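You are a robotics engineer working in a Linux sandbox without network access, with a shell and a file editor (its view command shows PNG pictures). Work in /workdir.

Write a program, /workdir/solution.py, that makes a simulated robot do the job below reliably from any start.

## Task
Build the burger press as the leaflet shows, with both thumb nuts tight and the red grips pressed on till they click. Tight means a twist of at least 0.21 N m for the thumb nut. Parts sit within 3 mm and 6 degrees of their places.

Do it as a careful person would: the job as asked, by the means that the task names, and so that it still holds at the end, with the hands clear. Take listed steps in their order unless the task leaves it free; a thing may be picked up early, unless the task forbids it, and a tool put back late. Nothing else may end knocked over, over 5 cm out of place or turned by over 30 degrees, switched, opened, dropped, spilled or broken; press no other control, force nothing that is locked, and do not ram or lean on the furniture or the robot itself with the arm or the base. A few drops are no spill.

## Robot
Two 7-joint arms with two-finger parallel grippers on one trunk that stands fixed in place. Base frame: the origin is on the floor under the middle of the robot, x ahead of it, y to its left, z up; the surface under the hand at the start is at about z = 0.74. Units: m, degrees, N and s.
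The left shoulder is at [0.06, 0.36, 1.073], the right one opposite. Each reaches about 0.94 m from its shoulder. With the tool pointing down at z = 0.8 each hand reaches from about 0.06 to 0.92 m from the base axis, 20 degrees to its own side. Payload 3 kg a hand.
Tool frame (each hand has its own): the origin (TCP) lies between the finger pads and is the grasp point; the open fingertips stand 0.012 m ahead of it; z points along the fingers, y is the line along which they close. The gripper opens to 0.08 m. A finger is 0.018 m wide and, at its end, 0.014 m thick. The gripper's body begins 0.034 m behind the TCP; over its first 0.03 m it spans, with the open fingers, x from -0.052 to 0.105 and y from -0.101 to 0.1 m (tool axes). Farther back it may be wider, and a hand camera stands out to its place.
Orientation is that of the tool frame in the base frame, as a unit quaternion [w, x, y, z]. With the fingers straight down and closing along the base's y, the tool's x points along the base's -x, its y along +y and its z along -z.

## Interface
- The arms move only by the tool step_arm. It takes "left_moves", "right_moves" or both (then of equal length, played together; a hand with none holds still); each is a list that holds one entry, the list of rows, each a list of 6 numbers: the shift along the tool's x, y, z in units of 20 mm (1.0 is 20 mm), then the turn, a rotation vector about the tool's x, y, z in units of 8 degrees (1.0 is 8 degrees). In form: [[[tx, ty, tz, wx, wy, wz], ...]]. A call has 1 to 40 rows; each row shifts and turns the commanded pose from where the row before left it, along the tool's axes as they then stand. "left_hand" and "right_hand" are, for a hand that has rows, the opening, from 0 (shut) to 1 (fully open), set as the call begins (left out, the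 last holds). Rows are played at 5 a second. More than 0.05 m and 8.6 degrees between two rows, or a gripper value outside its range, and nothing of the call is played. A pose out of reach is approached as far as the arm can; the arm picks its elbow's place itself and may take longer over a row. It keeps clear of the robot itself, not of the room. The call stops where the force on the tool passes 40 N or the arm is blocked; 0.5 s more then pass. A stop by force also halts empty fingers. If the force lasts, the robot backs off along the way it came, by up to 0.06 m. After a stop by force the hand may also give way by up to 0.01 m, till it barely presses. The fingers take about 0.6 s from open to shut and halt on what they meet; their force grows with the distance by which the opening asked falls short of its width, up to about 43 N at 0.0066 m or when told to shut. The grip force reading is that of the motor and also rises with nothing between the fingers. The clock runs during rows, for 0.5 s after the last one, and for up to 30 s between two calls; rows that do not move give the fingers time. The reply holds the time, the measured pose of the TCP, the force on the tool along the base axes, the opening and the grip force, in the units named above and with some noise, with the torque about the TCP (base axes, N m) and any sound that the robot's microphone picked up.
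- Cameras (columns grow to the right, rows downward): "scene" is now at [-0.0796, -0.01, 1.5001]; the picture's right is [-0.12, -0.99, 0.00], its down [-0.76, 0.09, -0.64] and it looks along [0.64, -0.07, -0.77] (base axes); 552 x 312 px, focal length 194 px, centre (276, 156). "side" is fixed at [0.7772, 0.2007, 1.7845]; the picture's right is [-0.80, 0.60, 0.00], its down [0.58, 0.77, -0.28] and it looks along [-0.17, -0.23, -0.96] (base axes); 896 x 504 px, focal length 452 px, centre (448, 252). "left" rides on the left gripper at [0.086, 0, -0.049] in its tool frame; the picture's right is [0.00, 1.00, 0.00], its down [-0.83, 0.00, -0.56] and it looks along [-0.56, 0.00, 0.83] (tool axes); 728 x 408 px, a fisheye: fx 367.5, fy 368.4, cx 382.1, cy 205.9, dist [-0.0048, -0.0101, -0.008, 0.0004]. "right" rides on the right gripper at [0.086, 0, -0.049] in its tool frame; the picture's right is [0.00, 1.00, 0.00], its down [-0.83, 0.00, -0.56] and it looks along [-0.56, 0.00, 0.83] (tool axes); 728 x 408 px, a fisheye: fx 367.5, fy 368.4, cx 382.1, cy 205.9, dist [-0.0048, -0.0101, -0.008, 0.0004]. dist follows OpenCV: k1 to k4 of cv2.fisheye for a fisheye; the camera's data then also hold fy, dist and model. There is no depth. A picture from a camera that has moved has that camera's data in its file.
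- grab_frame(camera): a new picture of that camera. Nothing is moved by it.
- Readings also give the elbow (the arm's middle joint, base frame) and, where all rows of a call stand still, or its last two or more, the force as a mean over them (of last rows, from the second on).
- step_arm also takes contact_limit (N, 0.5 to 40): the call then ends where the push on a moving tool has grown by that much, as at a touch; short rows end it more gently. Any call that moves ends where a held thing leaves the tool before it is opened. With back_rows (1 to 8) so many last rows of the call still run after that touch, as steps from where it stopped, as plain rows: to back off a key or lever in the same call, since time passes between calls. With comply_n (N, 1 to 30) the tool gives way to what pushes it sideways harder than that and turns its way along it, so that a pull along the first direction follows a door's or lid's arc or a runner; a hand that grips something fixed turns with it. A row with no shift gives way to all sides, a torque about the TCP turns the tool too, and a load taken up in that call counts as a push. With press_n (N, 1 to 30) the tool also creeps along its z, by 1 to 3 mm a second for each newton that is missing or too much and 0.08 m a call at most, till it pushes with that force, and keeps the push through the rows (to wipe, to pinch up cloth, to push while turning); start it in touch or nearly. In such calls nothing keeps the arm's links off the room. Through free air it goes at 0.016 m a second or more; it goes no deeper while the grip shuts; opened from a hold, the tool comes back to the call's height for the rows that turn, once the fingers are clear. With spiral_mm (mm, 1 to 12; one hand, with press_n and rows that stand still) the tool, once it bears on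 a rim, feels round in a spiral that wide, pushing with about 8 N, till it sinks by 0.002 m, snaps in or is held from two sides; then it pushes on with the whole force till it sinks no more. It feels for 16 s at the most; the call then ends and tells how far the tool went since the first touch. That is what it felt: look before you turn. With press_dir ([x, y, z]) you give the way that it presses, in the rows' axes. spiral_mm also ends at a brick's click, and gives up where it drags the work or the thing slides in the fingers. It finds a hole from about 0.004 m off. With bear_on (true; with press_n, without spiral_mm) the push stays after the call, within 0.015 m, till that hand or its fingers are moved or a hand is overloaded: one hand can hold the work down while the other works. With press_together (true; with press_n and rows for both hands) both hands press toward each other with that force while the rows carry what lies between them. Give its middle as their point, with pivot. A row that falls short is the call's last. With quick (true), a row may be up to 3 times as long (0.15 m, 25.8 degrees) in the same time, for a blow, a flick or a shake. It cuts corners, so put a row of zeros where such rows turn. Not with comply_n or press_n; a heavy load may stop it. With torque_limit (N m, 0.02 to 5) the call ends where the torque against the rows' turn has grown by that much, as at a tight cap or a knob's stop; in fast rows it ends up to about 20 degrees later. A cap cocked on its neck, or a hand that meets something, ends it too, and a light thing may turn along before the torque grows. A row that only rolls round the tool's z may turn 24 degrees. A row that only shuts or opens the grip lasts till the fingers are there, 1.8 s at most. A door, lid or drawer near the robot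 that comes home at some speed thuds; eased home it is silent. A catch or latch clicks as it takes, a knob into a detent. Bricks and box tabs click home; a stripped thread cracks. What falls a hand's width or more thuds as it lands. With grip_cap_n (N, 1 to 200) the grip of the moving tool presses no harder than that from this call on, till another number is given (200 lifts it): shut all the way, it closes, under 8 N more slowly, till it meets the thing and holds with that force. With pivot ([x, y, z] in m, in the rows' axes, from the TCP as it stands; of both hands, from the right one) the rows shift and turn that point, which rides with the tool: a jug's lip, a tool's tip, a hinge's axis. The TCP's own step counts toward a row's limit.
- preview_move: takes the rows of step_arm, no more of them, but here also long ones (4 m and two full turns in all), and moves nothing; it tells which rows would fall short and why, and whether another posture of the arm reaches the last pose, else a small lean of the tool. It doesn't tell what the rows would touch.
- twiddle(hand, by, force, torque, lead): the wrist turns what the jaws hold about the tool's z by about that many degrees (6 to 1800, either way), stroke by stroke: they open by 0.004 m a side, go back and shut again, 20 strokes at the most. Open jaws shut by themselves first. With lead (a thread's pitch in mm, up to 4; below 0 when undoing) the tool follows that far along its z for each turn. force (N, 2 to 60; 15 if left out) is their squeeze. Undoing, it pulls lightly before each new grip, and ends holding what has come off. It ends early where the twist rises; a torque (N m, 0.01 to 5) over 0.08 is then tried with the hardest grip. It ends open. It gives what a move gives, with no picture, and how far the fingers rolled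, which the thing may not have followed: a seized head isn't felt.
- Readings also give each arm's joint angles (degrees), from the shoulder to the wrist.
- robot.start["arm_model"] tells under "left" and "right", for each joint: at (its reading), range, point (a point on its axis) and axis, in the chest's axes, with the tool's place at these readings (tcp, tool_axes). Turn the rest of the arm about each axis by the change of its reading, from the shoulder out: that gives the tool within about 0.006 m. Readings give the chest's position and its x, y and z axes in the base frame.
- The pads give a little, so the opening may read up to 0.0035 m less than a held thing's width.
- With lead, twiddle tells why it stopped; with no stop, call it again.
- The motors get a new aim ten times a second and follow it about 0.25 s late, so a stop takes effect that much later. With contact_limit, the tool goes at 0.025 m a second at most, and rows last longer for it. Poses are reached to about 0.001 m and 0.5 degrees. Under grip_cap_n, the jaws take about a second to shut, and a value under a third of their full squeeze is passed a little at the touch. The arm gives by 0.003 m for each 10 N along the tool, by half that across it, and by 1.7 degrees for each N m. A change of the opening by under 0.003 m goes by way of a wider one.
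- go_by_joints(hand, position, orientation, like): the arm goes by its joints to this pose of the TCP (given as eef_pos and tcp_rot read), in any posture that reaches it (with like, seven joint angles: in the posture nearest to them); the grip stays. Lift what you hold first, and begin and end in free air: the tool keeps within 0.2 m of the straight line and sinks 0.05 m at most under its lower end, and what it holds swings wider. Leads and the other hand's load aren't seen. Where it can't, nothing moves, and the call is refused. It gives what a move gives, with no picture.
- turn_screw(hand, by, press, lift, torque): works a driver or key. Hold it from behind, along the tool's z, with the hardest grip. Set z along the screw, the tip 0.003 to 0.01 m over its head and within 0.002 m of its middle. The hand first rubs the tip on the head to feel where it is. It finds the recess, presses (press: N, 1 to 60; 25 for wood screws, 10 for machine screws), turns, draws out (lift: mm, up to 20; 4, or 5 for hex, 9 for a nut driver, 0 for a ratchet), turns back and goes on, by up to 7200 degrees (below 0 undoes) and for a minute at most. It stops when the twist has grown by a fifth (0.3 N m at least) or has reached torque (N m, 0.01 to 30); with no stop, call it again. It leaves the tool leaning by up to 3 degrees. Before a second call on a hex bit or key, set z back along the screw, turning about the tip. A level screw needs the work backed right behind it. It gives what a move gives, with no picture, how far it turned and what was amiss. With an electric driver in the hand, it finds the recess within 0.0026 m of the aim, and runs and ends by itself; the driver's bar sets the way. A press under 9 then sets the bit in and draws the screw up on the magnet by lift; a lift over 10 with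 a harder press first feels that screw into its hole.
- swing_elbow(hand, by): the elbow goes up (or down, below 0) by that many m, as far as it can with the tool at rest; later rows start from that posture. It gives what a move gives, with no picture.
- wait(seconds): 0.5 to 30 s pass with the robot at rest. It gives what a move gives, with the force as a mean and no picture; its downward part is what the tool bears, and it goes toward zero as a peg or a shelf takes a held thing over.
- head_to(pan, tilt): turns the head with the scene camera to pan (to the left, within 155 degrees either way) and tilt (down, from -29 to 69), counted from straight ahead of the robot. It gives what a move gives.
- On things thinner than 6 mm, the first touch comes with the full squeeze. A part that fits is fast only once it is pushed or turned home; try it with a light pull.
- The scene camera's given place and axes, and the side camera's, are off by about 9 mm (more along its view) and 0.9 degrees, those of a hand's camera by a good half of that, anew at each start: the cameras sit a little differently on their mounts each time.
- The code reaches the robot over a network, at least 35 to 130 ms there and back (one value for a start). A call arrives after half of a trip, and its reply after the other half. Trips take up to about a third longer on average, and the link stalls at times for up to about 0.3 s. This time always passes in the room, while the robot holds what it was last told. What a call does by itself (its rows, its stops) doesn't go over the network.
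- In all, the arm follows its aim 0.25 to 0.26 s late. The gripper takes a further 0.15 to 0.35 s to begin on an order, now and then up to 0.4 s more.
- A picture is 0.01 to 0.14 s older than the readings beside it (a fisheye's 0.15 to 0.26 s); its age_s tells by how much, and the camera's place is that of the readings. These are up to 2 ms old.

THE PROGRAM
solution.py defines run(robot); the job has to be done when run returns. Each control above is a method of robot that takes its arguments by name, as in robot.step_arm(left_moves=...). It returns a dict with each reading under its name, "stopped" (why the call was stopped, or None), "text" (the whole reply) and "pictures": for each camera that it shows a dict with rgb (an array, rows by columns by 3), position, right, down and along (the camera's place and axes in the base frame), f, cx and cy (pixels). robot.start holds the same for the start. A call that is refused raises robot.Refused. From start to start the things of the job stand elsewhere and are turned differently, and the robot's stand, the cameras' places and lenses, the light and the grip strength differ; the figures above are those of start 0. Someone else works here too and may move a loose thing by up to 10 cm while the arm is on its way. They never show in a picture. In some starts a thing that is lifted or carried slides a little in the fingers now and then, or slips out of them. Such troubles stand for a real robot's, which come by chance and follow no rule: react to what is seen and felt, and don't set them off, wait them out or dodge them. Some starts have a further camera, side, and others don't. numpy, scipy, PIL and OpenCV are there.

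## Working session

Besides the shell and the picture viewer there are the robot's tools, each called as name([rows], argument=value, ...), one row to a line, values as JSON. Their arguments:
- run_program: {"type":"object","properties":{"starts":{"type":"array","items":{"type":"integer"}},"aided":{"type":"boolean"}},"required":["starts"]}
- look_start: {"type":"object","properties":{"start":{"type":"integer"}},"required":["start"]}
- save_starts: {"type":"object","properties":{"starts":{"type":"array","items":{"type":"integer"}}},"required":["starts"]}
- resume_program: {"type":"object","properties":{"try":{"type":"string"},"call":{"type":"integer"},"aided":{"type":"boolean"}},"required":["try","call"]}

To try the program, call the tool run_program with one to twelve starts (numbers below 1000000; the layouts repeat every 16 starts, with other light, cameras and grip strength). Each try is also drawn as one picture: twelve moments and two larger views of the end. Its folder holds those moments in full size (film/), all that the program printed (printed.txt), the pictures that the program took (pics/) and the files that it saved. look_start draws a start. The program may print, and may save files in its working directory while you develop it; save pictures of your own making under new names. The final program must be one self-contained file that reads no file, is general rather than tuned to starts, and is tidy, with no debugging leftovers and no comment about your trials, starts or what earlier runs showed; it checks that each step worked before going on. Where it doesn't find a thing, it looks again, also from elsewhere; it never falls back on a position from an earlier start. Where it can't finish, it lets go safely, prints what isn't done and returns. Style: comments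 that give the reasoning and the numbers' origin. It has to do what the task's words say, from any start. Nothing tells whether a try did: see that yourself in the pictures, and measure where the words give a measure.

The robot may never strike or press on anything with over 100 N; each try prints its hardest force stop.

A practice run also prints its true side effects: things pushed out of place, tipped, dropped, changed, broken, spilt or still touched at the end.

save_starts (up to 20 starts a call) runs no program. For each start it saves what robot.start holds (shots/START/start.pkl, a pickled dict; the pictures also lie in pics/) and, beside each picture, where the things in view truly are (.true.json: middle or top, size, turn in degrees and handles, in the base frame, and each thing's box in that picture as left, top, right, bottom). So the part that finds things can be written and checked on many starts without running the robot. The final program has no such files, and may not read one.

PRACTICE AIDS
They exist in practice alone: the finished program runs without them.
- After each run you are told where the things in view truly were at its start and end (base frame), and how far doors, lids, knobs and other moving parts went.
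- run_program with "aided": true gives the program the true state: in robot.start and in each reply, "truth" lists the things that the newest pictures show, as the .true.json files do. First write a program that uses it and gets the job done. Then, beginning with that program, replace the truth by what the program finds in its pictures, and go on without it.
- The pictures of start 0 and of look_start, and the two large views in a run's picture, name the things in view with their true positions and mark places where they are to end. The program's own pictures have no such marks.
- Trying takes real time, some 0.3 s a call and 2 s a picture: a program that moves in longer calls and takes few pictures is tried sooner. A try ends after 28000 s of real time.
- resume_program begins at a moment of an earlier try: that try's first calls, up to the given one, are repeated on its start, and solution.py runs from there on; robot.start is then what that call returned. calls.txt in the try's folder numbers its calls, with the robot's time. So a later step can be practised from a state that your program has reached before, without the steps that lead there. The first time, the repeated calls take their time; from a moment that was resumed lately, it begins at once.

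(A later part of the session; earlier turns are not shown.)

```bash
cd /workdir; wc -l src/*.py dev/hook.py; ls runs | tail -5
```

```text
grab_frame gives NO readings. Camera STATED place has a ~1mm world bias; the TCP READING is true -> camera position = reading + R*nominal, R from camera axes (quaternion only 3 decimals).
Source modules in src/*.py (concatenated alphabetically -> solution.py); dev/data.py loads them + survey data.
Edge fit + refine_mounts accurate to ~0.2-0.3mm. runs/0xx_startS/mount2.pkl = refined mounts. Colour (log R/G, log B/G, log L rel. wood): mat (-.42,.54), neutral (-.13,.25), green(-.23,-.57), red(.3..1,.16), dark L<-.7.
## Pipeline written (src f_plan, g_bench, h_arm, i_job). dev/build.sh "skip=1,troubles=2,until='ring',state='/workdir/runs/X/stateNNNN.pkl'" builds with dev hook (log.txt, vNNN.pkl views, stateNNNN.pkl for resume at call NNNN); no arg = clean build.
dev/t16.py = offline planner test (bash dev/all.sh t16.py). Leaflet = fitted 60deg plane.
   81 src/a_head.py
  123 src/b_view.py
  289 src/c_shape.py
  140 src/d_table.py
  180 src/e_find.py
  225 src/f_plan.py
  170 src/g_bench.py
  133 src/h_arm.py
  335 src/i_job.py
  123 dev/hook.py
 1799 total
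010_start27
010_start28
010_start29
010_start30
010_start31
```

```bash
cd /workdir; cat src/h_arm.py src/i_job.py
```

```text
# ---------------------------------------------------------------- moving an arm

ROW_SHIFT, ROW_TURN = 0.045, 8      # just under the most that a row may do
TOUCH = 6                           # newtons: well above the readings' noise, and too little to shift the base


class Trouble(Exception):
    """Something went otherwise than planned, so the table has to be looked over again."""


def backed(tool, length):
    return moved(tool, -length * tool[:3, 2])


def line(start, goal, stride=ROW_SHIFT):
    """Poses, a row apart, on the straight way to a goal."""
    twist, shift = turn_between(start, goal), goal[:3, 3] - start[:3, 3]
    count = int(max(np.linalg.norm(shift) / stride, np.linalg.norm(twist) / ROW_TURN)) + 1
    return [pose_of(start[:3, 3] + share * shift, start[:3, :3] @ turn(twist, share))
            for share in np.arange(1, count + 1) / count]


def arc(hand, start, goal, count=0):
    """Poses on the straight way to a goal, turning the way round that the last joint allows."""
    ends = []
    for pose in (start, goal):
        lean = swing(-Z, pose[:3, 2])
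        flat = lean.T @ pose[:3, :3] @ DOWN
        ends.append(np.r_[pose[:3, 3], np.degrees([*Rotation.from_matrix(lean).as_rotvec(), np.arctan2(flat[1, 0], flat[0, 0])])])
    ways = []
    for laps in (0, -1, 1):
        change = ends[1] - ends[0] + np.eye(7)[6] * 360 * laps
        rows = max(np.linalg.norm(change[:3]) / ROW_SHIFT, (np.linalg.norm(change[3:6]) + abs(change[6])) / ROW_TURN)
        steps = ends[0] + np.outer(np.linspace(0, 1, max(int(rows) + 1, count) + 1), change)
        way = np.array([pose_of(step[:3], turn(step[3:6], 1) @ turn(Z, step[6]) @ DOWN) for step in steps])
        ways.append((abs(posture(hand, way)[4]).max() + 0.01 * abs(change[6]), list(way[1:])))
    return min(ways, key=lambda entry: entry[0])[1]


def rows_of(start, poses):
    return [[*(to_local(a, b[:3, 3]) / 0.02).tolist(), *(turn_between(a, b) / 8).tolist()]
            for a, b in zip([start] + poses, poses)]


class Arm:
    """One arm with its camera, and the part that it holds."""

    def __init__(self, robot, hand, reading):
        self.robot, self.hand, self.reading = robot, hand, reading      # the arms share the reading
        self.mount, self.wood = np.zeros(6), None
        self.load, self.hold = None, None

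    @property
    def pose(self):
        w, x, y, z = self.reading[self.hand + "_tcp_rot"]
        return pose_of(self.reading[self.hand + "_eef_pos"], Rotation.from_quat([x, y, z, w]).as_matrix())

    @property
    def opening(self):
        return self.reading[self.hand + "_grip_width"]

    def call(self, control, **arguments):
        """Uses one of the robot's controls; tells why it stopped, if it did."""
        self.reading.update(getattr(self.robot, control)(**arguments))
        if self.load:
            self.load.pose = self.pose @ np.linalg.inv(self.hold)
            if self.opening < width_of(self.load.kind) - 0.006:
                kind, self.load = self.load.kind, None
                raise Trouble(f"the {kind} slipped out of the fingers")
        return self.reading["stopped"]

    def step(self, rows, opening=None, **options):
        if opening is not None:
            options[self.hand + "_hand"] = float(min(opening / 0.08, 1))
        return self.call("step_arm", **{self.hand + "_moves": [rows]}, **options)

    def follow(self, poses, **options):
        """Goes through these poses, counting from where the tool truly is."""
        while poses:
            poses = line(self.pose, poses[0]) + poses[1:]
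            if self.step(rows_of(self.pose, poses[:40]), **options):
                return self.reading["stopped"]
            poses = poses[40:]
        return None

    def glide(self, goal, limit=TOUCH, stride=0.005):
        """Goes slowly straight to a goal; tells whether it touched something on the way."""
        return bool(self.follow(line(self.pose, goal, stride), contact_limit=limit))

    def reach(self, goal):
        """Glides to a goal where nothing should be in the way."""
        if self.glide(goal) and distance(self.pose, goal) > 0.002:
            raise Trouble(f"the {self.hand} hand met something on its way down")

    def lifted(self, tool, clear):
        """A tool pose raised, if need be, until the hand and its load are above the clear height."""
        points = [to_world(tool, hand_corners(0.08).reshape(-1, 3)), [posture(self.hand, tool)[0] - 0.08 * Z]]
        if self.load:
            points.append(to_world(tool @ np.linalg.inv(self.hold), self.load.shape.corners))
        return moved(tool, Z * max(clear - np.vstack(points)[:, 2].min(), 0))

    def rise(self, clear):
        goal = self.lifted(self.pose, clear)
        if distance(self.pose, goal) > 0.003 and self.follow(line(self.pose, goal, 0.015)):
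            raise Trouble(f"the {self.hand} hand was held up as it rose")

    def travel(self, goal, clear, opening=None):
        """Rises over everything and goes across, to above a goal."""
        self.rise(clear)
        way = [self.pose] + [self.lifted(tool, clear) for tool in arc(self.hand, self.pose, self.lifted(goal, clear))]
        if self.follow([tool for a, b in zip(way, way[1:]) for tool in line(a, b)], opening=opening):
            raise Trouble(f"the {self.hand} arm was stopped on its way")
        if distance(self.pose, way[-1]) > 0.015 or np.linalg.norm(turn_between(self.pose, way[-1])) > 4:
            raise Trouble(f"the {self.hand} arm fell short")

    def set_fingers(self, opening):
        self.step([[0] * 6] * 2, opening)

    def let_go(self):
        """Opens a little and draws back along the fingers, so that they brush nothing."""
        self.load = None
        self.set_fingers(self.opening + 2 * PLAYS[-1] + 0.001)
        self.follow(line(self.pose, backed(self.pose, 0.045), 0.01))

    def look(self, settled=False):
        if not settled:
            self.call("wait", seconds=0.5)      # a picture is up to 0.26 s older than the readings
        view = View(self.robot.grab_frame(camera=self.hand)["pictures"][self.hand], self.reading, self.hand, self.mount)
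        if self.wood is not None:
            classify(view, self.wood)
        return view


# ---------------------------------------------------------------- the job

# Where the two cameras survey from: their place, the way they face (from straight ahead) and how
# far they look up from straight down.  Together they show each spot from above and from all sides.
SURVEY = (((0.38, 0.26, 1.10, 0, 28), (0.38, -0.20, 1.10, 0, 28)),
          ((0.42, 0.00, 1.08, 0, 22), (0.42, -0.52, 1.08, 0, 22)),
          ((0.62, 0.20, 1.09, -10, 12), (0.62, -0.30, 1.09, 10, 12)),
          ((0.60, 0.36, 1.06, -75, 30), (0.60, -0.56, 1.06, 75, 30)),
          ((0.76, 0.22, 1.10, -140, 8), (0.78, -0.48, 1.10, 140, 8)),
          ((0.66, 0.30, 1.04, -150, 40), (0.78, -0.17, 1.10, 150, 8)),
          ((0.60, -0.02, 1.06, -100, 10), (0.58, -0.50, 1.04, 120, 35)))
SURVEY_SHIFTS = ((0, 0, 0), (-0.04, 0.05, -0.02), (0.03, -0.04, 0.01), (-0.08, -0.02, 0.03))
PARKED = {"left": pose_of((0.42, 0.50, 1.08), DOWN), "right": pose_of((0.42, -0.52, 1.08), DOWN)}
SEEN = 0.35                     # a part that is where it is expected scores more than this up close
NUT_TORQUE = 0.28               # a third over the 0.21 N m that count as tight
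NUT_PITCH = 1.25                # mm, that of an M8 thread


class Job:
    def __init__(self, robot):
        reading = dict(robot.start)
        self.arms = {hand: Arm(robot, hand, reading) for hand in HANDS}
        self.bench, self.surveys, self.tight = None, 0, set()

    # ------------------------------------------------------------ looking

    def move_both(self, goals):
        arms = list(self.arms.values())
        count = max(len(arc(arm.hand, arm.pose, goals[arm.hand])) for arm in arms)
        rows = {arm.hand + "_moves": rows_of(arm.pose, arc(arm.hand, arm.pose, goals[arm.hand], count)) + [[0] * 6] * 3
                for arm in arms}
        for first in range(0, count + 3, 40):
            if arms[0].call("step_arm", **{name: [way[first:first + 40]] for name, way in rows.items()},
                            left_hand=1, right_hand=1):
                return

    def take_views(self):
        """Pictures of the whole table, from other places than the last time."""
        shift, views = SURVEY_SHIFTS[self.surveys % len(SURVEY_SHIFTS)], []
        self.surveys += 1
        for cameras in SURVEY:
            goals = {}
            for hand, (*place, facing, up) in zip(HANDS, cameras):
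                rotation = turn(Z, facing) @ turn(Y, 34.2 - up) @ DOWN
                goals[hand] = pose_of(np.add(place, shift) - rotation @ CAMERA_ON_TOOL[:3, 3], rotation)
            self.move_both(goals)
            views += [arm.look(settled=True) for arm in self.arms.values()]
        self.move_both(PARKED)
        return views

    def set_mounts(self, mounts, views):
        for hand, arm in self.arms.items():
            arm.mount = mounts[hand]
        for view in views:
            view.set_mount(mounts[view.hand])

    def first_survey(self):
        """Calibrates the cameras, maps the table and finds the kit."""
        views = self.take_views()
        mounts, spots = calibrate(views)
        self.set_mounts(mounts, views)
        for arm in self.arms.values():
            arm.wood = wood_tone([view for view in views if view.hand == arm.hand])
        for view in views:
            classify(view, self.arms[view.hand].wood)
        self.bench = Bench(Table(views, spots))
        self.bench.take_stock(views)
        refine_mounts(self.bench.things, views, mounts)
        self.set_mounts(mounts, views)
        self.search(views)

    def search(self, views=()):
        """Surveys the table, and while parts are missing, once or twice more."""
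        for _ in range(3):
            if views and not self.bench.missing():
                break
            views = [*views, *self.take_views()]
            self.bench.take_stock(views)
        if self.bench.base is None:
            raise Trouble("the base is nowhere to be seen")

    def check_loose(self, part, views):
        """Corrects a loose part's pose from close by, and makes sure that it is still there."""
        others, before = neighbours(part, self.bench.things), part.middle
        fit([part], views, others, slack=SLIDING if part.axis[2] > 0.9999 else (0.01, 0.01, 0.0003, 2, 2, 2))
        if credibility(part, views[-1:], others) < SEEN or np.linalg.norm(part.middle - before) > 0.008:
            raise Trouble(f"the {part.kind} isn't where it was")

    def check_press(self, view, hiding=()):
        """Follows the press, which slides easily and may rock on the mat's edge."""
        base, others = Thing("base", self.bench.base.pose), [*self.bench.built.values(), *hiding]
        others += neighbours(base, self.bench.loose)
        fit([base], [view], others, slack=(0.01, 0.01, 0.0002, 0.2, 0.2, 5))
        if agreement([base], [view], others) < 0.25:
            raise Trouble("the base isn't where it was")
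        self.bench.move_press(base.pose)

    def check_hold(self, arm, view):
        """Measures how the part sits in the fingers; tells whether it has slid in them."""
        part, tool, others = arm.load, view.tool, ()
        expected = tool @ np.linalg.inv(arm.hold)
        steady = Thing(part.kind, expected)
        fit([steady], [view], others, (0.002, 0.001, 0.0005), (0.003, 0.001, 1e-5, 0.01, 0.01, 1), tool[:3, :3])
        # The pads leave it free to slide along them and to swing about the line between them.
        guesses = [Thing(part.kind, moved(turned(expected, turn(tool[:3, 1], swung), tool[:3, 3]), slid * tool[:3, 2]))
                   for swung, slid in ((0, 0), (0, 0.006), (-12, 0), (12, 0), (-25, 0), (25, 0))]
        for guess in guesses:
            fit([guess], [view], others, slack=(0.01, 0.001, 0.005, 0.3, 10, 1), axes=tool[:3, :3])
        best = max(guesses, key=lambda guess: agreement([guess], [view]))
        slid = agreement([steady], [view]) < 0.8 * agreement([best], [view]) and agreement([best], [view]) > SEEN
        part.pose = (best if slid else steady).pose
        arm.hold = np.linalg.inv(part.pose) @ tool
        return slid

    # ------------------------------------------------------------ handling

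    def free_arm(self, hand):
        """The arm that is to work, with the other one out of its way."""
        for arm in self.arms.values():
            if arm.hand != hand and distance(arm.pose, PARKED[arm.hand]) > 0.02:
                arm.travel(PARKED[arm.hand], self.bench.clear_height)
        return self.arms[hand]

    def pick(self, arm, part, plan):
        """Takes hold of a loose part, looking at it from above and again between the fingers."""
        part.pose, views = plan.start, []
        arm.travel(backed(part.pose @ plan.hold, 0.05), self.bench.clear_height, plan.opening)
        for away in (0.05, 0):
            arm.reach(backed(part.pose @ plan.hold, away))
            views.append(arm.look())
            self.check_loose(part, views)
        if distance(arm.pose, part.pose @ plan.hold) > 0.001:
            arm.reach(part.pose @ plan.hold)
        before = arm.pose
        arm.set_fingers(0)
        if not -0.0045 < arm.opening - width_of(part.kind) < 0.003:     # the pads give by up to 3.5 mm
            arm.set_fingers(plan.opening)
            raise Trouble(f"the fingers missed the {part.kind}")
        # In closing, the pads have centred the part between them and set it square to them.
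        held = np.linalg.inv(before) @ part.pose
        if part.kind != "bar":
            held = turned(held, swing(held[:3, 2], held[:3, 2] * [1, 0, 1]), np.zeros(3))
            held = moved(held, -Y * held[1, 3])
        arm.load, arm.hold = part, np.linalg.inv(held)
        self.bench.loose.remove(part)

    def release(self, arm):
        """Lets go of a part that has been set down loose."""
        part = arm.load
        arm.let_go()
        self.bench.loose.append(part)
        return part

    def set_down(self, arm, goal):
        """Puts the held part down at a free place."""
        arm.travel(moved(goal @ arm.hold, 0.03 * Z), self.bench.clear_height)
        self.check_hold(arm, arm.look())
        arm.reach(moved(goal @ arm.hold, 0.006 * Z))
        arm.glide(moved(goal @ arm.hold, -0.003 * Z), limit=3, stride=0.002)
        part = self.release(arm)
        part.pose = goal
        self.check_loose(part, [arm.look()])

    def slide(self, arm, plan):
        """Draws the bar over the ground; its friction comes to about 3 N."""
        arm.glide(moved(arm.pose, plan.goal[:3, 3] - plan.start[:3, 3] + 0.001 * Z), limit=12)
        part = self.release(arm)
        part.pose = moved(part.pose, Z * (plan.goal[2, 3] - part.pose[2, 3]))
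        self.check_loose(part, [arm.look()])

    def aim(self, arm, seat, spin):
        """Looks at the held part and at its seat; gives the part's pose for letting it go there."""
        bench, part = self.bench, arm.load
        view = arm.look()
        slid = self.check_hold(arm, view)
        self.check_press(view, [part])
        goal = bench.seat_pose(seat, seat.let_go) @ spin
        # What the part goes onto has some play in its own seat.
        for other, thing in bench.built.items():
            if other.along == seat.along and other.kind == GOES_ONTO.get(seat.kind):
                fit([thing], [view], bench.press + [part], (0.0015, 0.001, 0.0005), (0.001, 0.001, 1e-5, 0.01, 0.01, 1), goal[:3, :3])
                goal = moved(goal, goal[:3, :3] @ (to_local(goal, thing.pose[:3, 3]) * [1, 1, 0]))
        if slid:
            goal = bench.best_pose(arm.hand, part, arm.hold, [Thing(part.kind, goal)])
            if goal is None:
                raise Trouble(f"the {part.kind} has slid too far in the fingers")
            arm.travel(moved(goal @ arm.hold, Z * (seat.mouth - seat.let_go + 0.02)), bench.clear_height)
        return goal

    def lower(self, arm, seat, goal):
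        """Lets the held part down into its seat by touch; tells whether it got there."""
        up, depth = goal[:3, 2], seat.mouth - seat.let_go
        # Each short step takes out what is left of the arm's own error.
        for above in (0.012, 0.007, 0.003):
            if arm.glide(moved(goal @ arm.hold, up * (depth + above))):
                return False
        clicked, height = False, np.inf
        for limit in (TOUCH, TOUCH, TOUCH, 10, 15, 20):
            before, height = height, to_local(goal, arm.load.pose[:3, 3])[2]
            arm.glide(moved(arm.pose, -up * (height + (0 if seat.kind == "tube" else 0.003))), limit, 0.003)
            clicked |= "heard: snap" in arm.reading["text"]
            height = to_local(goal, arm.load.pose[:3, 3])[2]
            if clicked if seat.kind == "grip" else height < (0.004 if seat.kind == "nut" else 0.0015):
                return True
            if height > depth - 0.0025 or (seat.kind == "bar" and height > before - 0.001):
                arm.step([[0] * 6] * 2, press_n=10, spiral_mm=4, press_dir=(-up @ arm.pose[:3, :3]).tolist())
                clicked |= "heard: snap" in arm.reading["text"]
        return False

    def mount(self, arm, seat, goal):
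        """Puts the held part in its seat, and checks that it stays there."""
        bench, part = self.bench, arm.load
        spin = pose_of(rotation=bench.base.pose[:3, :3].T @ goal[:3, :3])
        for _ in range(3):
            above = bench.seat_pose(seat, seat.mouth + 0.02) @ spin @ arm.hold
            arm.travel(above, bench.clear_height)
            goal = self.aim(arm, seat, spin)
            spin = pose_of(rotation=bench.base.pose[:3, :3].T @ goal[:3, :3])
            if self.lower(arm, seat, goal):
                break
            arm.glide(moved(goal @ arm.hold, goal[:3, 2] * (seat.mouth - seat.let_go + 0.02)), limit=15)
        else:
            raise Trouble(f"the {part.kind} won't go into its place")
        arm.let_go()
        view = arm.look()
        place = bench.seat_pose(seat, seat.let_go if seat.kind == "nut" else seat.rest) @ spin
        part.pose = place
        self.check_press(view, [part])
        part.pose = place = bench.seat_pose(seat, seat.let_go if seat.kind == "nut" else seat.rest) @ spin
        fit([part], [view], bench.press, slack=SLIDING, axes=place[:3, :3])
        if agreement([part], [view], bench.press) < 0.25 or distance(part.pose, place) > 0.003:
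            bench.loose.append(part)
            raise Trouble(f"the {part.kind} hasn't stayed in its place")
        bench.built[seat] = part

    def tighten(self, seat):
        """Runs a nut down its thread and does it up."""
        bench, nut = self.bench, self.bench.built[seat]
        hold = pose_of(0.016 * Z, DOWN)
        site = bench.site(nut, hold[None], PLAYS[1:2])
        (_, pose, opening), hand = min([(site.best(hand, 0), hand) for hand in HANDS], key=lambda entry: entry[0][0])
        if pose is None:
            raise Trouble("a nut is out of reach")
        arm, nut.pose = self.free_arm(hand), pose
        arm.travel(backed(nut.pose @ hold, 0.04), bench.clear_height, opening)
        self.check_press(arm.look())
        spin = pose_of(rotation=bench.base.pose[:3, :3].T @ nut.pose[:3, :3])
        tool = bench.seat_pose(seat, to_local(bench.base.pose, nut.pose[:3, 3])[2]) @ spin @ hold
        for away in (0.012, 0.005, 0):
            arm.reach(backed(tool, away))
        arm.set_fingers(0)
        arm.glide(backed(arm.pose, -0.003), stride=0.002)       # onto the start of its thread
        stops = 0
        for _ in range(7):
            arm.call("twiddle", hand=hand, by=1080, force=15, torque=NUT_TORQUE, lead=NUT_PITCH)
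            # It counts as tight once the torque has been reached twice in a row.
            stops = stops + 1 if "rose to the torque" in arm.reading["text"] else 0
            if stops == 2 or "nothing" in arm.reading["text"]:
                break
        height = to_local(bench.base.pose, arm.pose[:3, 3])[2] - hold[2, 3]
        nut.pose = bench.seat_pose(seat, height)
        arm.follow(line(arm.pose, backed(arm.pose, 0.04), 0.01))
        if stops < 2 or height > seat.rest + 0.004:
            raise Trouble("a nut isn't tight yet")
        self.tight.add(seat)

    # ------------------------------------------------------------ the course of the work

    def advance(self, seats):
        """Does the next thing toward filling these seats."""
        kind = seats[0].kind
        if not any(thing.kind == kind for thing in self.bench.loose):
            raise Trouble(f"no {kind} is to be seen")
        part, seat, plan = self.bench.plan_next(seats)
        if plan.hand is None:
            raise Trouble(f"the {kind} can't be got at")
        arm = self.free_arm(plan.hand)
        self.pick(arm, part, plan)
        if seat:
            self.mount(arm, seat, plan.goal)
        elif kind == "bar":
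            self.slide(arm, plan)
        else:
            self.set_down(arm, plan.goal)

    def empty_hands(self):
        """Sets down whatever is held, and brings both hands clear of the work."""
        for arm in self.arms.values():
            try:
                if arm.load:
                    part, places = arm.load, self.bench.resting_places(arm.load)
                    goals = (self.bench.best_pose(arm.hand, part, arm.hold, group) for group in places)
                    goal = next((goal for goal in goals if goal is not None), None)
                    if goal is None:
                        goal = self.bench.table.rest(part.kind, next(self.bench.free_spots(part)), part.pose[:3, :3]).pose
                    self.set_down(arm, goal)
            except Trouble:
                if arm.load:
                    arm.glide(moved(arm.pose, -0.2 * Z))
                    self.release(arm)
        for arm in self.arms.values():
            with contextlib.suppress(Trouble):
                arm.travel(PARKED[arm.hand], self.bench.clear_height)

    def left_to_do(self, seats):
        return [seat for seat in seats if seat not in (self.tight if seat.kind == "nut" else self.bench.built)]

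    def do_step(self, seats):
        """Fills the seats of one of the leaflet's steps; tells whether that worked."""
        for _ in range(4 * len(seats) + 4):
            empty = [seat for seat in seats if seat not in self.bench.built]
            try:
                if empty:
                    self.advance(empty)
                else:
                    self.tighten(self.left_to_do(seats)[0])
            except Trouble as trouble:
                print(f"Looking the table over again: {trouble}.")
                self.empty_hands()
                self.search()
            if not self.left_to_do(seats):
                return True
        return False


def run(robot):
    job = Job(robot)
    try:
        job.first_survey()
        all(job.do_step(seats) for seats in STEPS)
    except (Trouble, robot.Refused) as trouble:
        print(f"Giving up: {trouble}.")
    job.empty_hands()
    undone = [f"{len(job.left_to_do(seats))} x {seats[0].kind}" for seats in STEPS if job.left_to_do(seats)]
    print("Not done: " + ", ".join(undone) if undone else "The press is built.")
```

```bash
cd /workdir; cat src/f_plan.py src/g_bench.py
```

```text
# ---------------------------------------------------------------- reach and room

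SHOULDER = {"left": np.array([0.06, 0.36, 1.073]), "right": np.array([0.06, -0.36, 1.073])}
DOWN = turn(Y, 180)             # fingers straight down, closing along y
SPINS = np.array([pose_of(rotation=turn(Z, angle)) for angle in range(0, 360, 10)])
GAP = 0.003                     # the least that the hand keeps from anything
PLAYS = (0.01, 0.006, 0.004)    # between an open finger and the part, the more the better


def posture(hand, tools):
    """How an arm stands, elbow up, with its tool at these poses; the sizes are the arm model's.

    Gives the wrist's centre, the axis that the wrist bends about, and the last three joints.
    """
    x, y, z, position = np.moveaxis(tools[..., :3, :], -1, 0)
    flange = position - 0.207 * z
    forearm = unit(flange - SHOULDER[hand])
    level = unit(np.cross(Z, forearm))
    for _ in range(6):
        # With its wrist nearly straight, the arm swings the elbow rather than rolls the forearm.
        out = unit(forearm - z * dot(forearm, z) + 0.6 * np.cross(z, level) * dot(forearm, z) ** 4)
        wrist = flange - 0.088 * out
        span = np.linalg.norm(wrist - SHOULDER[hand], axis=-1, keepdims=True)
        along = (wrist - SHOULDER[hand]) / span
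        dip = np.arccos(np.clip((0.3928 ** 2 + span ** 2 - 0.3266 ** 2) / (0.7856 * span), -1, 1)) + 0.211
        forearm = along * np.cos(dip) + np.cross(unit(np.cross(Z, along)), along) * np.sin(dip)
    hinge, mirror = np.cross(out, z), -1 if hand == "left" else 1
    fifth, sixth, seventh = np.degrees([np.arccos(np.clip(dot(hinge, level), -1, 1)),
                                        np.arctan2(dot(forearm, out), dot(forearm, z)),
                                        np.arctan2(mirror * dot(out, y), -dot(out, x))])[..., 0]
    return wrist, hinge, fifth, sixth, (seventh + 225) % 360 - 180      # counted from mid-range, -45


def strain(hand, tools):
    """What these tool poses cost an arm; infinite beyond its reach or near its joints' ends."""
    wrist, _, fifth, sixth, seventh = posture(hand, tools)
    span = np.linalg.norm(wrist - SHOULDER[hand], axis=-1)      # 0.719 with the arm stretched
    tilt = np.degrees(np.arccos(np.clip(-tools[..., 2, 2], -1, 1)))
    cost = ((tilt / 30) ** 2 + span + (np.maximum(span - 0.68, 0) / 0.025) ** 2 + (fifth / 80) ** 4
            + (np.maximum(25 - sixth, 0) / 25) ** 2 + (seventh / 115) ** 4)
    possible = (span < 0.715) & (fifth < 110) & (sixth > -20) & (abs(seventh) < 135)
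    return np.where(possible, cost, np.inf)


def hand_boxes(opening):
    """The low and the high corners of boxes round one half of the hand (y > 0), in the tool frame."""
    pad = opening / 2
    boxes = np.array([(-0.008, pad, -0.008, 0.008, pad + 0.016, 0.01),          # fingertip
                      (-0.011, pad, -0.02, 0.011, pad + 0.022, -0.008),         # finger
                      (-0.011, pad, -0.034, 0.011, pad + 0.028, -0.02),
                      (-0.021, 0, -0.11, 0.021, 0.101, -0.034),                 # body
                      (-0.053, 0, -0.11, -0.021, 0.018, -0.046),                # box on its back
                      (0.021, 0, -0.11, 0.07, 0.016, -0.064),                   # camera's stalk
                      (0.067, 0, -0.12, 0.116, 0.022, -0.041),                  # camera
                      (-0.046, 0, -0.2, 0.046, 0.101, -0.108)])                 # last link
    return boxes[:, :3], boxes[:, 3:]


def hand_corners(opening):
    half = np.array([list(itertools.product(*np.transpose(box))) for box in zip(*hand_boxes(opening))])
    return np.concatenate([half, half * [1, -1, 1]], 1)


def closeness(gaps):
    """What it costs to pass things by these gaps; from 12 mm on, nothing."""
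    return np.where(gaps < GAP, np.inf, 2 * np.maximum(1 - gaps / 0.012, 0) ** 2)


class Room:
    """What a hand may run into near one point.

    All things stand on the table, so a hand that has room at a pose also has room above it.
    """

    def __init__(self, table, things, point):
        clouds = [to_world(thing.pose, thing.shape.surface) for thing in things] + [table.clutter]
        clouds = [cloud[np.linalg.norm(cloud - point, axis=1) < 0.34] for cloud in clouds]
        self.table, self.points, self.count = table, np.vstack(clouds), len(clouds)
        self.owner = np.repeat(np.arange(len(clouds)), [len(cloud) for cloud in clouds])

    def ground(self, tools, opening):
        """What it costs to come this close to the table or the mat."""
        corners = np.einsum("nij,bcj->nbci", tools[:, :3, :3], hand_corners(opening)) + tools[:, None, None, :3, 3]
        gaps = (corners[..., 2] - self.table.level(corners, margin=GAP)).min(-1)
        return np.where(gaps[:, 0] < GAP, np.inf, closeness(0.6 * gaps[:, 1:]).sum(1))

    def cost(self, hand, tool, opening):
        """What it costs to come this close to the things and the clutter."""
        local = to_local(tool, self.points)
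        local[:, 1] = abs(local[:, 1])
        near = (local[:, 2] < 0.022) & (local[:, 1] < 0.115) & (abs(local[:, 0] - 0.032) < 0.097)
        low, high = hand_boxes(opening)
        outside = np.maximum(np.maximum(low - local[near, None], local[near, None] - high), 0)
        gaps = np.ones(self.count)
        np.minimum.at(gaps, self.owner[near], np.sqrt((outside ** 2).sum(-1).min(1)))
        # The wrist is a drum 0.16 m long and 0.058 m in radius, and less well placed than the hand.
        wrist, hinge = posture(hand, tool)[:2]
        offsets = self.points - wrist
        offsets -= np.clip(offsets @ hinge, -0.08, 0.08)[:, None] * hinge
        lowest = wrist[2] - 0.08 * abs(hinge[2]) - MAT_Z
        wrist_gap = min(np.sqrt((offsets ** 2).sum(1).min(initial=1)), lowest) - 0.058
        # The clutter is drawn generously, so the hand may go right up to it if nothing else will do.
        squeeze = 6.0 if gaps[-1] < GAP else 0
        return closeness(np.r_[gaps[:-1], gaps[-1] + 0.9 * GAP, 0.3 * wrist_gap]).sum() + squeeze


# ---------------------------------------------------------------- choosing how to hold a part

# Where the pads may hold a part: from which height, to which, its width there, and the heights
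# on its axis that the tool may aim at.
HOLDS = {"disc": (0, 0.0103, 0.052, (0.005, 0.0137, 0.015, 0.0165)),
         "ring": (0, 0.04, 0.059, (0.02, 0.03, 0.038)),
         "plunger": (0.02, 0.089, 0.0118, (0.05, 0.07, 0.083)),
         "tube": (0, 0.07, 0.02, (0.05, 0.061, 0.068)),
         "bar": (0, 0.012, 0.03, (0.0137, 0.015, 0.0165)),
         "nut": (0.006, 0.018, 0.031, (0.012, 0.016, 0.019)),
         "grip": (0.015, 0.026, 0.036, (0.02, 0.025))}


def width_of(kind):
    return HOLDS[kind][2]


def touch(kind, tool):
    """Over what length the pads of a tool at this pose, in a part's frame, touch the part."""
    low, high, width, _ = HOLDS[kind]
    lines = np.outer(np.linspace(low, high, 100), Z) + X * tool[0, 3] * (kind == "bar") + Y * [[[width / 2]], [[-width / 2]]]
    x, _, z = np.moveaxis(to_local(tool, lines), -1, 0)
    return ((abs(x) < 0.007) & (z > -0.008) & (z < 0.012)).mean(1).min() * (high - low)


@functools.cache
def holds_of(kind):
    """Tool poses in a part's frame, closing square to its axis, and what each costs in firmness."""
    holds, costs = [], []
    # The bar may be held a little off its middle: the pads bear the torque of its 3.5 N.
    asides = (0, -0.015, 0.015) if kind == "bar" else (0,)
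    for pitch, height, back, aside in itertools.product(range(-176, 180, 8), HOLDS[kind][3], (0, 0.005, 0.009), asides):
        rotation = turn(Y, pitch) @ DOWN
        tool = pose_of(Z * height + X * aside - back * rotation[:, 2], rotation)
        if touch(kind, tool) > 0.0055 and (back == 0 or abs(pitch) > 20):
            holds.append(tool)
            costs.append(2 * max(1 - touch(kind, tool) / 0.012, 0) + 60 * (back + abs(aside)))
    return np.array(holds), np.array(costs)


@functools.cache
def pinches():
    """Holds that do for sliding the bar: anywhere along it, even with the pads a little askew."""
    holds, tips = [], hand_corners(width_of("bar") + 2 * PLAYS[-1])[0]
    for pitch, roll, aside in itertools.product(range(-24, 25, 8), (-10, -8, -5, 0, 5, 8, 10), np.linspace(-0.135, 0.135, 11)):
        rotation = turn(X, roll) @ turn(Y, pitch) @ DOWN
        holds.append(pose_of((aside, 0, GAP + 0.0004 - (tips @ rotation[2]).min()), rotation))
    holds, touches = np.array(holds), np.array([touch("bar", tool) for tool in holds])
    costs = 5 * (1 - touches / 0.012) + 15 * abs(holds[:, 0, 3])
    return holds[touches > 0.002], costs[touches > 0.002]


def alike_poses(kind, pose):
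    """The poses in which a part looks just as it does in this one."""
    across = np.cross(Z, pose[:3, 2])
    if kind != "bar" and np.linalg.norm(across) > 0.1:      # one of them has its y axis level
        pose = pose_of(pose[:3, 3], np.column_stack([np.cross(unit(across), pose[:3, 2]), unit(across), pose[:3, 2]]))
    poses = pose @ (SPINS[::18] if kind == "bar" else SPINS)
    if kind in ENDS_ALIKE and pose[2, 2] < 0.5:
        poses = np.vstack([poses, poses @ pose_of(Z * SHAPES[kind].height, turn(X, 180))])
    return poses


class Site:
    """The ways in which the hands can hold a part at one place.

    The part may be at any of the poses.  The fingers are open by one of the plays on each side,
    and the arm has to reach up by rise from there as well.
    """

    def __init__(self, kind, poses, holds, room, plays, rise=0.05):
        self.poses, self.holds, self.room, self.tools = poses, holds, room, poses @ holds[:, None]
        self.openings = [min(width_of(kind) + 2 * play, 0.08) for play in plays]
        self.bounds, self.solved = {}, {}
        for hand in HANDS:
            bounds, downward = np.full(self.tools.shape[:2], np.inf), self.tools[..., 2, 2] < -0.1
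            bounds[downward] = strain(hand, self.tools[downward])
            reached = np.isfinite(bounds)
            tools = self.tools[reached]
            bounds[reached] = (np.maximum(bounds[reached], strain(hand, moved(tools, Z * rise)))
                               + room.ground(tools, self.openings[-1]))
            self.bounds[hand] = bounds

    def best(self, hand, hold):
        """The lowest cost of a hold here, with the part's pose and the opening that go with it."""
        if (hand, hold) not in self.solved:
            best, bounds = (np.inf, None, None), self.bounds[hand][hold]
            for index, opening in itertools.product(np.argsort(bounds), self.openings):
                if bounds[index] >= best[0]:
                    break
                tool = self.tools[hold, index]
                cost = bounds[index] + self.room.cost(hand, tool, opening)
                if cost < best[0] and np.isfinite(self.room.ground(tool[None], opening)[0]):
                    best = cost, self.poses[index], opening
            self.solved[hand, hold] = best
        return self.solved[hand, hold]


# The start and the goal are the part's poses; the hold is the tool's pose in the part's frame.
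Plan = collections.namedtuple("Plan", "cost hand hold opening start goal")
NO_PLAN = Plan(np.inf, None, None, None, None, None)


def plan_carry(source, target, costs):
    """The best way to pick a part up at one site so that it can be set down at the other."""
    best = NO_PLAN
    for hand in HANDS:
        bounds = source.bounds[hand].min(1) + target.bounds[hand].min(1) + costs
        for hold in np.argsort(bounds):
            if bounds[hold] >= best.cost:
                break
            cost, start, opening = source.best(hand, hold)
            if cost + costs[hold] + target.bounds[hand][hold].min() < best.cost:
                more, goal, _ = target.best(hand, hold)
                if cost + costs[hold] + more < best.cost:
                    best = Plan(cost + costs[hold] + more, hand, source.holds[hold], opening, start, goal)
    return best


# ---------------------------------------------------------------- the state of the work

# A part's place: how far along the base, and three heights of its foot above the base's foot:
# where it may first catch on its way down, where it is let go, and where it comes to rest.
Seat = collections.namedtuple("Seat", "kind along mouth let_go rest")
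STEPS = [[Seat(kind, along / 1000, *heights) for along in places] for kind, places, *heights in (
    ("disc", PEGS, 0.0233, 0.019, 0.019),
    ("ring", PEGS, 0.0293, 0.019, 0.019),
    ("plunger", PEGS, 0.059, 0.0293, 0.0293),
    ("tube", POSTS, 0.131, 0.035, 0.019),       # any lower, the post would meet the palm
    ("bar", (0,), 0.131, 0.089, 0.089),
    ("nut", POSTS, 0.131, 0.109, 0.101),        # its thread takes 8 mm above the bar
    ("grip", PEGS, 0.1223, 0.111, 0.111))]
GOES_ONTO = {"ring": "disc", "plunger": "ring", "grip": "plunger"}
AWKWARD, HOPELESS = 7, 100      # costs of plans; an easy one costs 2 to 4
STEEPEST = 50                   # fitted at a steeper pitch, a part would be out of the camera's sight


class Bench:
    """What is known of the table, the press so far and the loose parts; plans the next move."""

    def __init__(self, table):
        self.table, self.base, self.built, self.loose = table, None, {}, []

    @property
    def press(self):
        return [self.base, *self.built.values()] if self.base else []

    @property
    def things(self):
        return self.press + self.loose

    @property
    def clear_height(self):
        return max(to_world(thing.pose, thing.shape.corners)[:, 2].max() for thing in self.things) + 0.018

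    def missing(self):
        counts = collections.Counter(thing.kind for thing in self.things)
        return {kind: count - counts[kind] for kind, count in KIT.items() if counts[kind] < count}

    def take_stock(self, views):
        """Keeps what the views still show where it was, and looks for the rest."""
        if self.base:
            base = Thing("base", self.base.pose)
            close, built = best_views(base.middle, views), list(self.built.values())
            fit([base], close, built)
            if agreement([base], close, built) < 0.3:
                base = next(iter(find("base", 1, views, self.table, [])), self.base)
            self.move_press(min(base.pose @ SPINS[::18], key=lambda pose: -pose[:3, 0] @ self.base.pose[:3, 0]))
        else:
            self.base = next(iter(find("base", 1, views, self.table, [])), None)
        self.loose = [thing for thing in self.loose if still_there(thing, views, self.things, self.table)]
        for kind, count in self.missing().items():
            if kind not in SIGNS:
                self.loose += find(kind, count * (kind == "bar"), views, self.table, self.things)
        self.table.map_clutter(views, self.things)
        for kind, count in self.missing().items():
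            if kind in SIGNS:
                self.loose += find(kind, count, views, self.table, self.things)
        self.table.map_clutter(views, self.things)

    def move_press(self, pose):
        step = pose @ np.linalg.inv(self.base.pose)
        for thing in self.press:
            thing.pose = step @ thing.pose

    def seat_pose(self, seat, height):
        return self.base.pose @ pose_of((seat.along, 0, height))

    def site(self, thing, holds, plays=PLAYS, rise=0.05, without=None):
        others = [other for other in self.things if other not in (thing, without)]
        room = Room(self.table, others + [thing], thing.middle)
        return Site(thing.kind, alike_poses(thing.kind, thing.pose), holds, room, plays, rise)

    def seat_site(self, seat, holds, without=None):
        thing = Thing(seat.kind, self.seat_pose(seat, seat.let_go))
        return self.site(thing, holds, PLAYS[-1:], 0.15 - seat.let_go, without)

    def plan_fitting(self, seats):
        """The part to take next, its seat, and the plan for it; that costs infinity if there is none."""
        kind = seats[0].kind
        holds, costs = holds_of(kind)
        parts = [thing for thing in self.loose if thing.kind == kind]
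        sources, goals = [self.site(part, holds) for part in parts], [self.seat_site(seat, holds) for seat in seats]
        plans = [[plan_carry(source, goal, costs + steepness(holds)) for goal in goals] for source in sources]
        table = np.array([[min(plan.cost, HOPELESS) for plan in row] for row in plans])
        part, seat = min(zip(*linear_sum_assignment(table)), key=lambda pair: table[pair])
        return parts[part], seats[seat], plans[part][seat]

    def free_spots(self, without, count=8):
        """Roomy places on bare, level ground, near the press and well within reach."""
        ground = grid_at(0)
        taken = (self.table.depth > 0) | footprints([thing for thing in self.things if thing is not without])
        room = ndimage.distance_transform_edt(~taken) * CELL
        level = abs(self.table.off_mat(ground)) > without.shape.height / 2 + without.shape.radius
        far = np.linalg.norm(GRID - (self.base.middle[:2] * [0.5, 0.5] + [0.28, 0]), axis=-1)
        merit = np.where(level & (room > 0.06) & (self.table.off_mat(ground) < 0.1) & (GRID[..., 0] > 0.42),
                         2 * np.minimum(room, 0.13) - far, -np.inf)
        for _ in range(count):
            cell = np.unravel_index(np.argmax(merit), merit.shape)
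            if np.isfinite(merit[cell]):
                yield ground[cell]
                merit[np.linalg.norm(GRID - GRID[cell], axis=-1) < 0.08] = -np.inf

    def resting_places(self, part):
        """Where a part could be set down: upright at first, then in each way that it can lie."""
        spots = list(self.free_spots(part))
        for tilt in (0, *FALLEN[part.kind]):
            yield [self.table.rest(part.kind, spot, turn(Z, angle) @ turn(Y, tilt))
                   for spot in spots[:4 if tilt else None] for angle in range(0, 360 if tilt else 1, 45)]

    def plan_relay(self, part, seat):
        """A plan to set a part down elsewhere, if it can't well be fitted from where it is.

        The cost includes the fitting.  If no place allows that yet, a step toward it will do.
        """
        holds, costs = holds_of(part.kind)
        source, goal = self.site(part, holds), self.seat_site(seat, holds, part)
        best = NO_PLAN
        for rank, places in enumerate(self.resting_places(part)):
            for place in places:
                between = self.site(place, holds, without=part)
                plan = plan_carry(source, between, costs)
                if plan.cost < best.cost:
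                    later = min(plan_carry(between, goal, costs + steepness(holds)).cost, HOPELESS + 20 * rank)
                    best = cheaper(best, plan._replace(cost=plan.cost + later))
            if best.cost < HOPELESS:
                break
        return best

    def plan_slide(self, bar, seat):
        """A plan to slide the bar nearer, if it can't well be lifted from where it is."""
        (holds, costs), (slides, slide_costs) = holds_of("bar"), pinches()
        source, goal = self.site(bar, slides), self.seat_site(seat, holds, bar)
        others = [thing for thing in self.things if thing is not bar]
        blocked = ndimage.binary_dilation(footprints(others) | (self.table.depth > 0), round_kernel(0.009))
        best = NO_PLAN
        for length, angle in itertools.product((0.03, 0.06, 0.1), range(90, 271, 45)):
            way = [Thing("bar", moved(bar.pose, heading(angle) * length * k / 3)) for k in (1, 2, 3)]
            ends = to_world(way[-1].pose, np.array([(0.1, 0, 0), (-0.1, 0, 0)]))
            if (footprints(way) & blocked).any() or (self.table.level(ends) != self.table.level(bar.middle)).any():
                continue
            plan = plan_carry(source, self.site(way[-1], slides, without=bar), slide_costs)
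            later = plan_carry(self.site(way[-1], holds, without=bar), goal, costs + steepness(holds)).cost
            best = cheaper(best, plan._replace(cost=plan.cost + later + 10 * length))
        return best

    def plan_next(self, seats):
        """The part to take next, its seat (None if it is only to be put elsewhere), and the plan."""
        part, seat, direct = self.plan_fitting(seats)
        if direct.cost > AWKWARD:
            plan = (self.plan_slide if part.kind == "bar" else self.plan_relay)(part, seat)
            if plan.cost < 1.5 * direct.cost:
                return part, None, plan
        return part, seat, direct

    def best_pose(self, hand, part, hold, places):
        """The best pose at one of these places for a part that is held like this; None if there is none."""
        sites = [self.site(place, hold[None], PLAYS[-1:], without=part) for place in places]
        return min([site.best(hand, 0) for site in sites], key=lambda best: best[0], default=(0, None))[1]


def cheaper(a, b):
    return a if a.cost <= b.cost else b


def steepness(holds):
    return np.where(-holds[:, 2, 2] > np.cos(np.radians(STEEPEST)), 0, np.inf)
```

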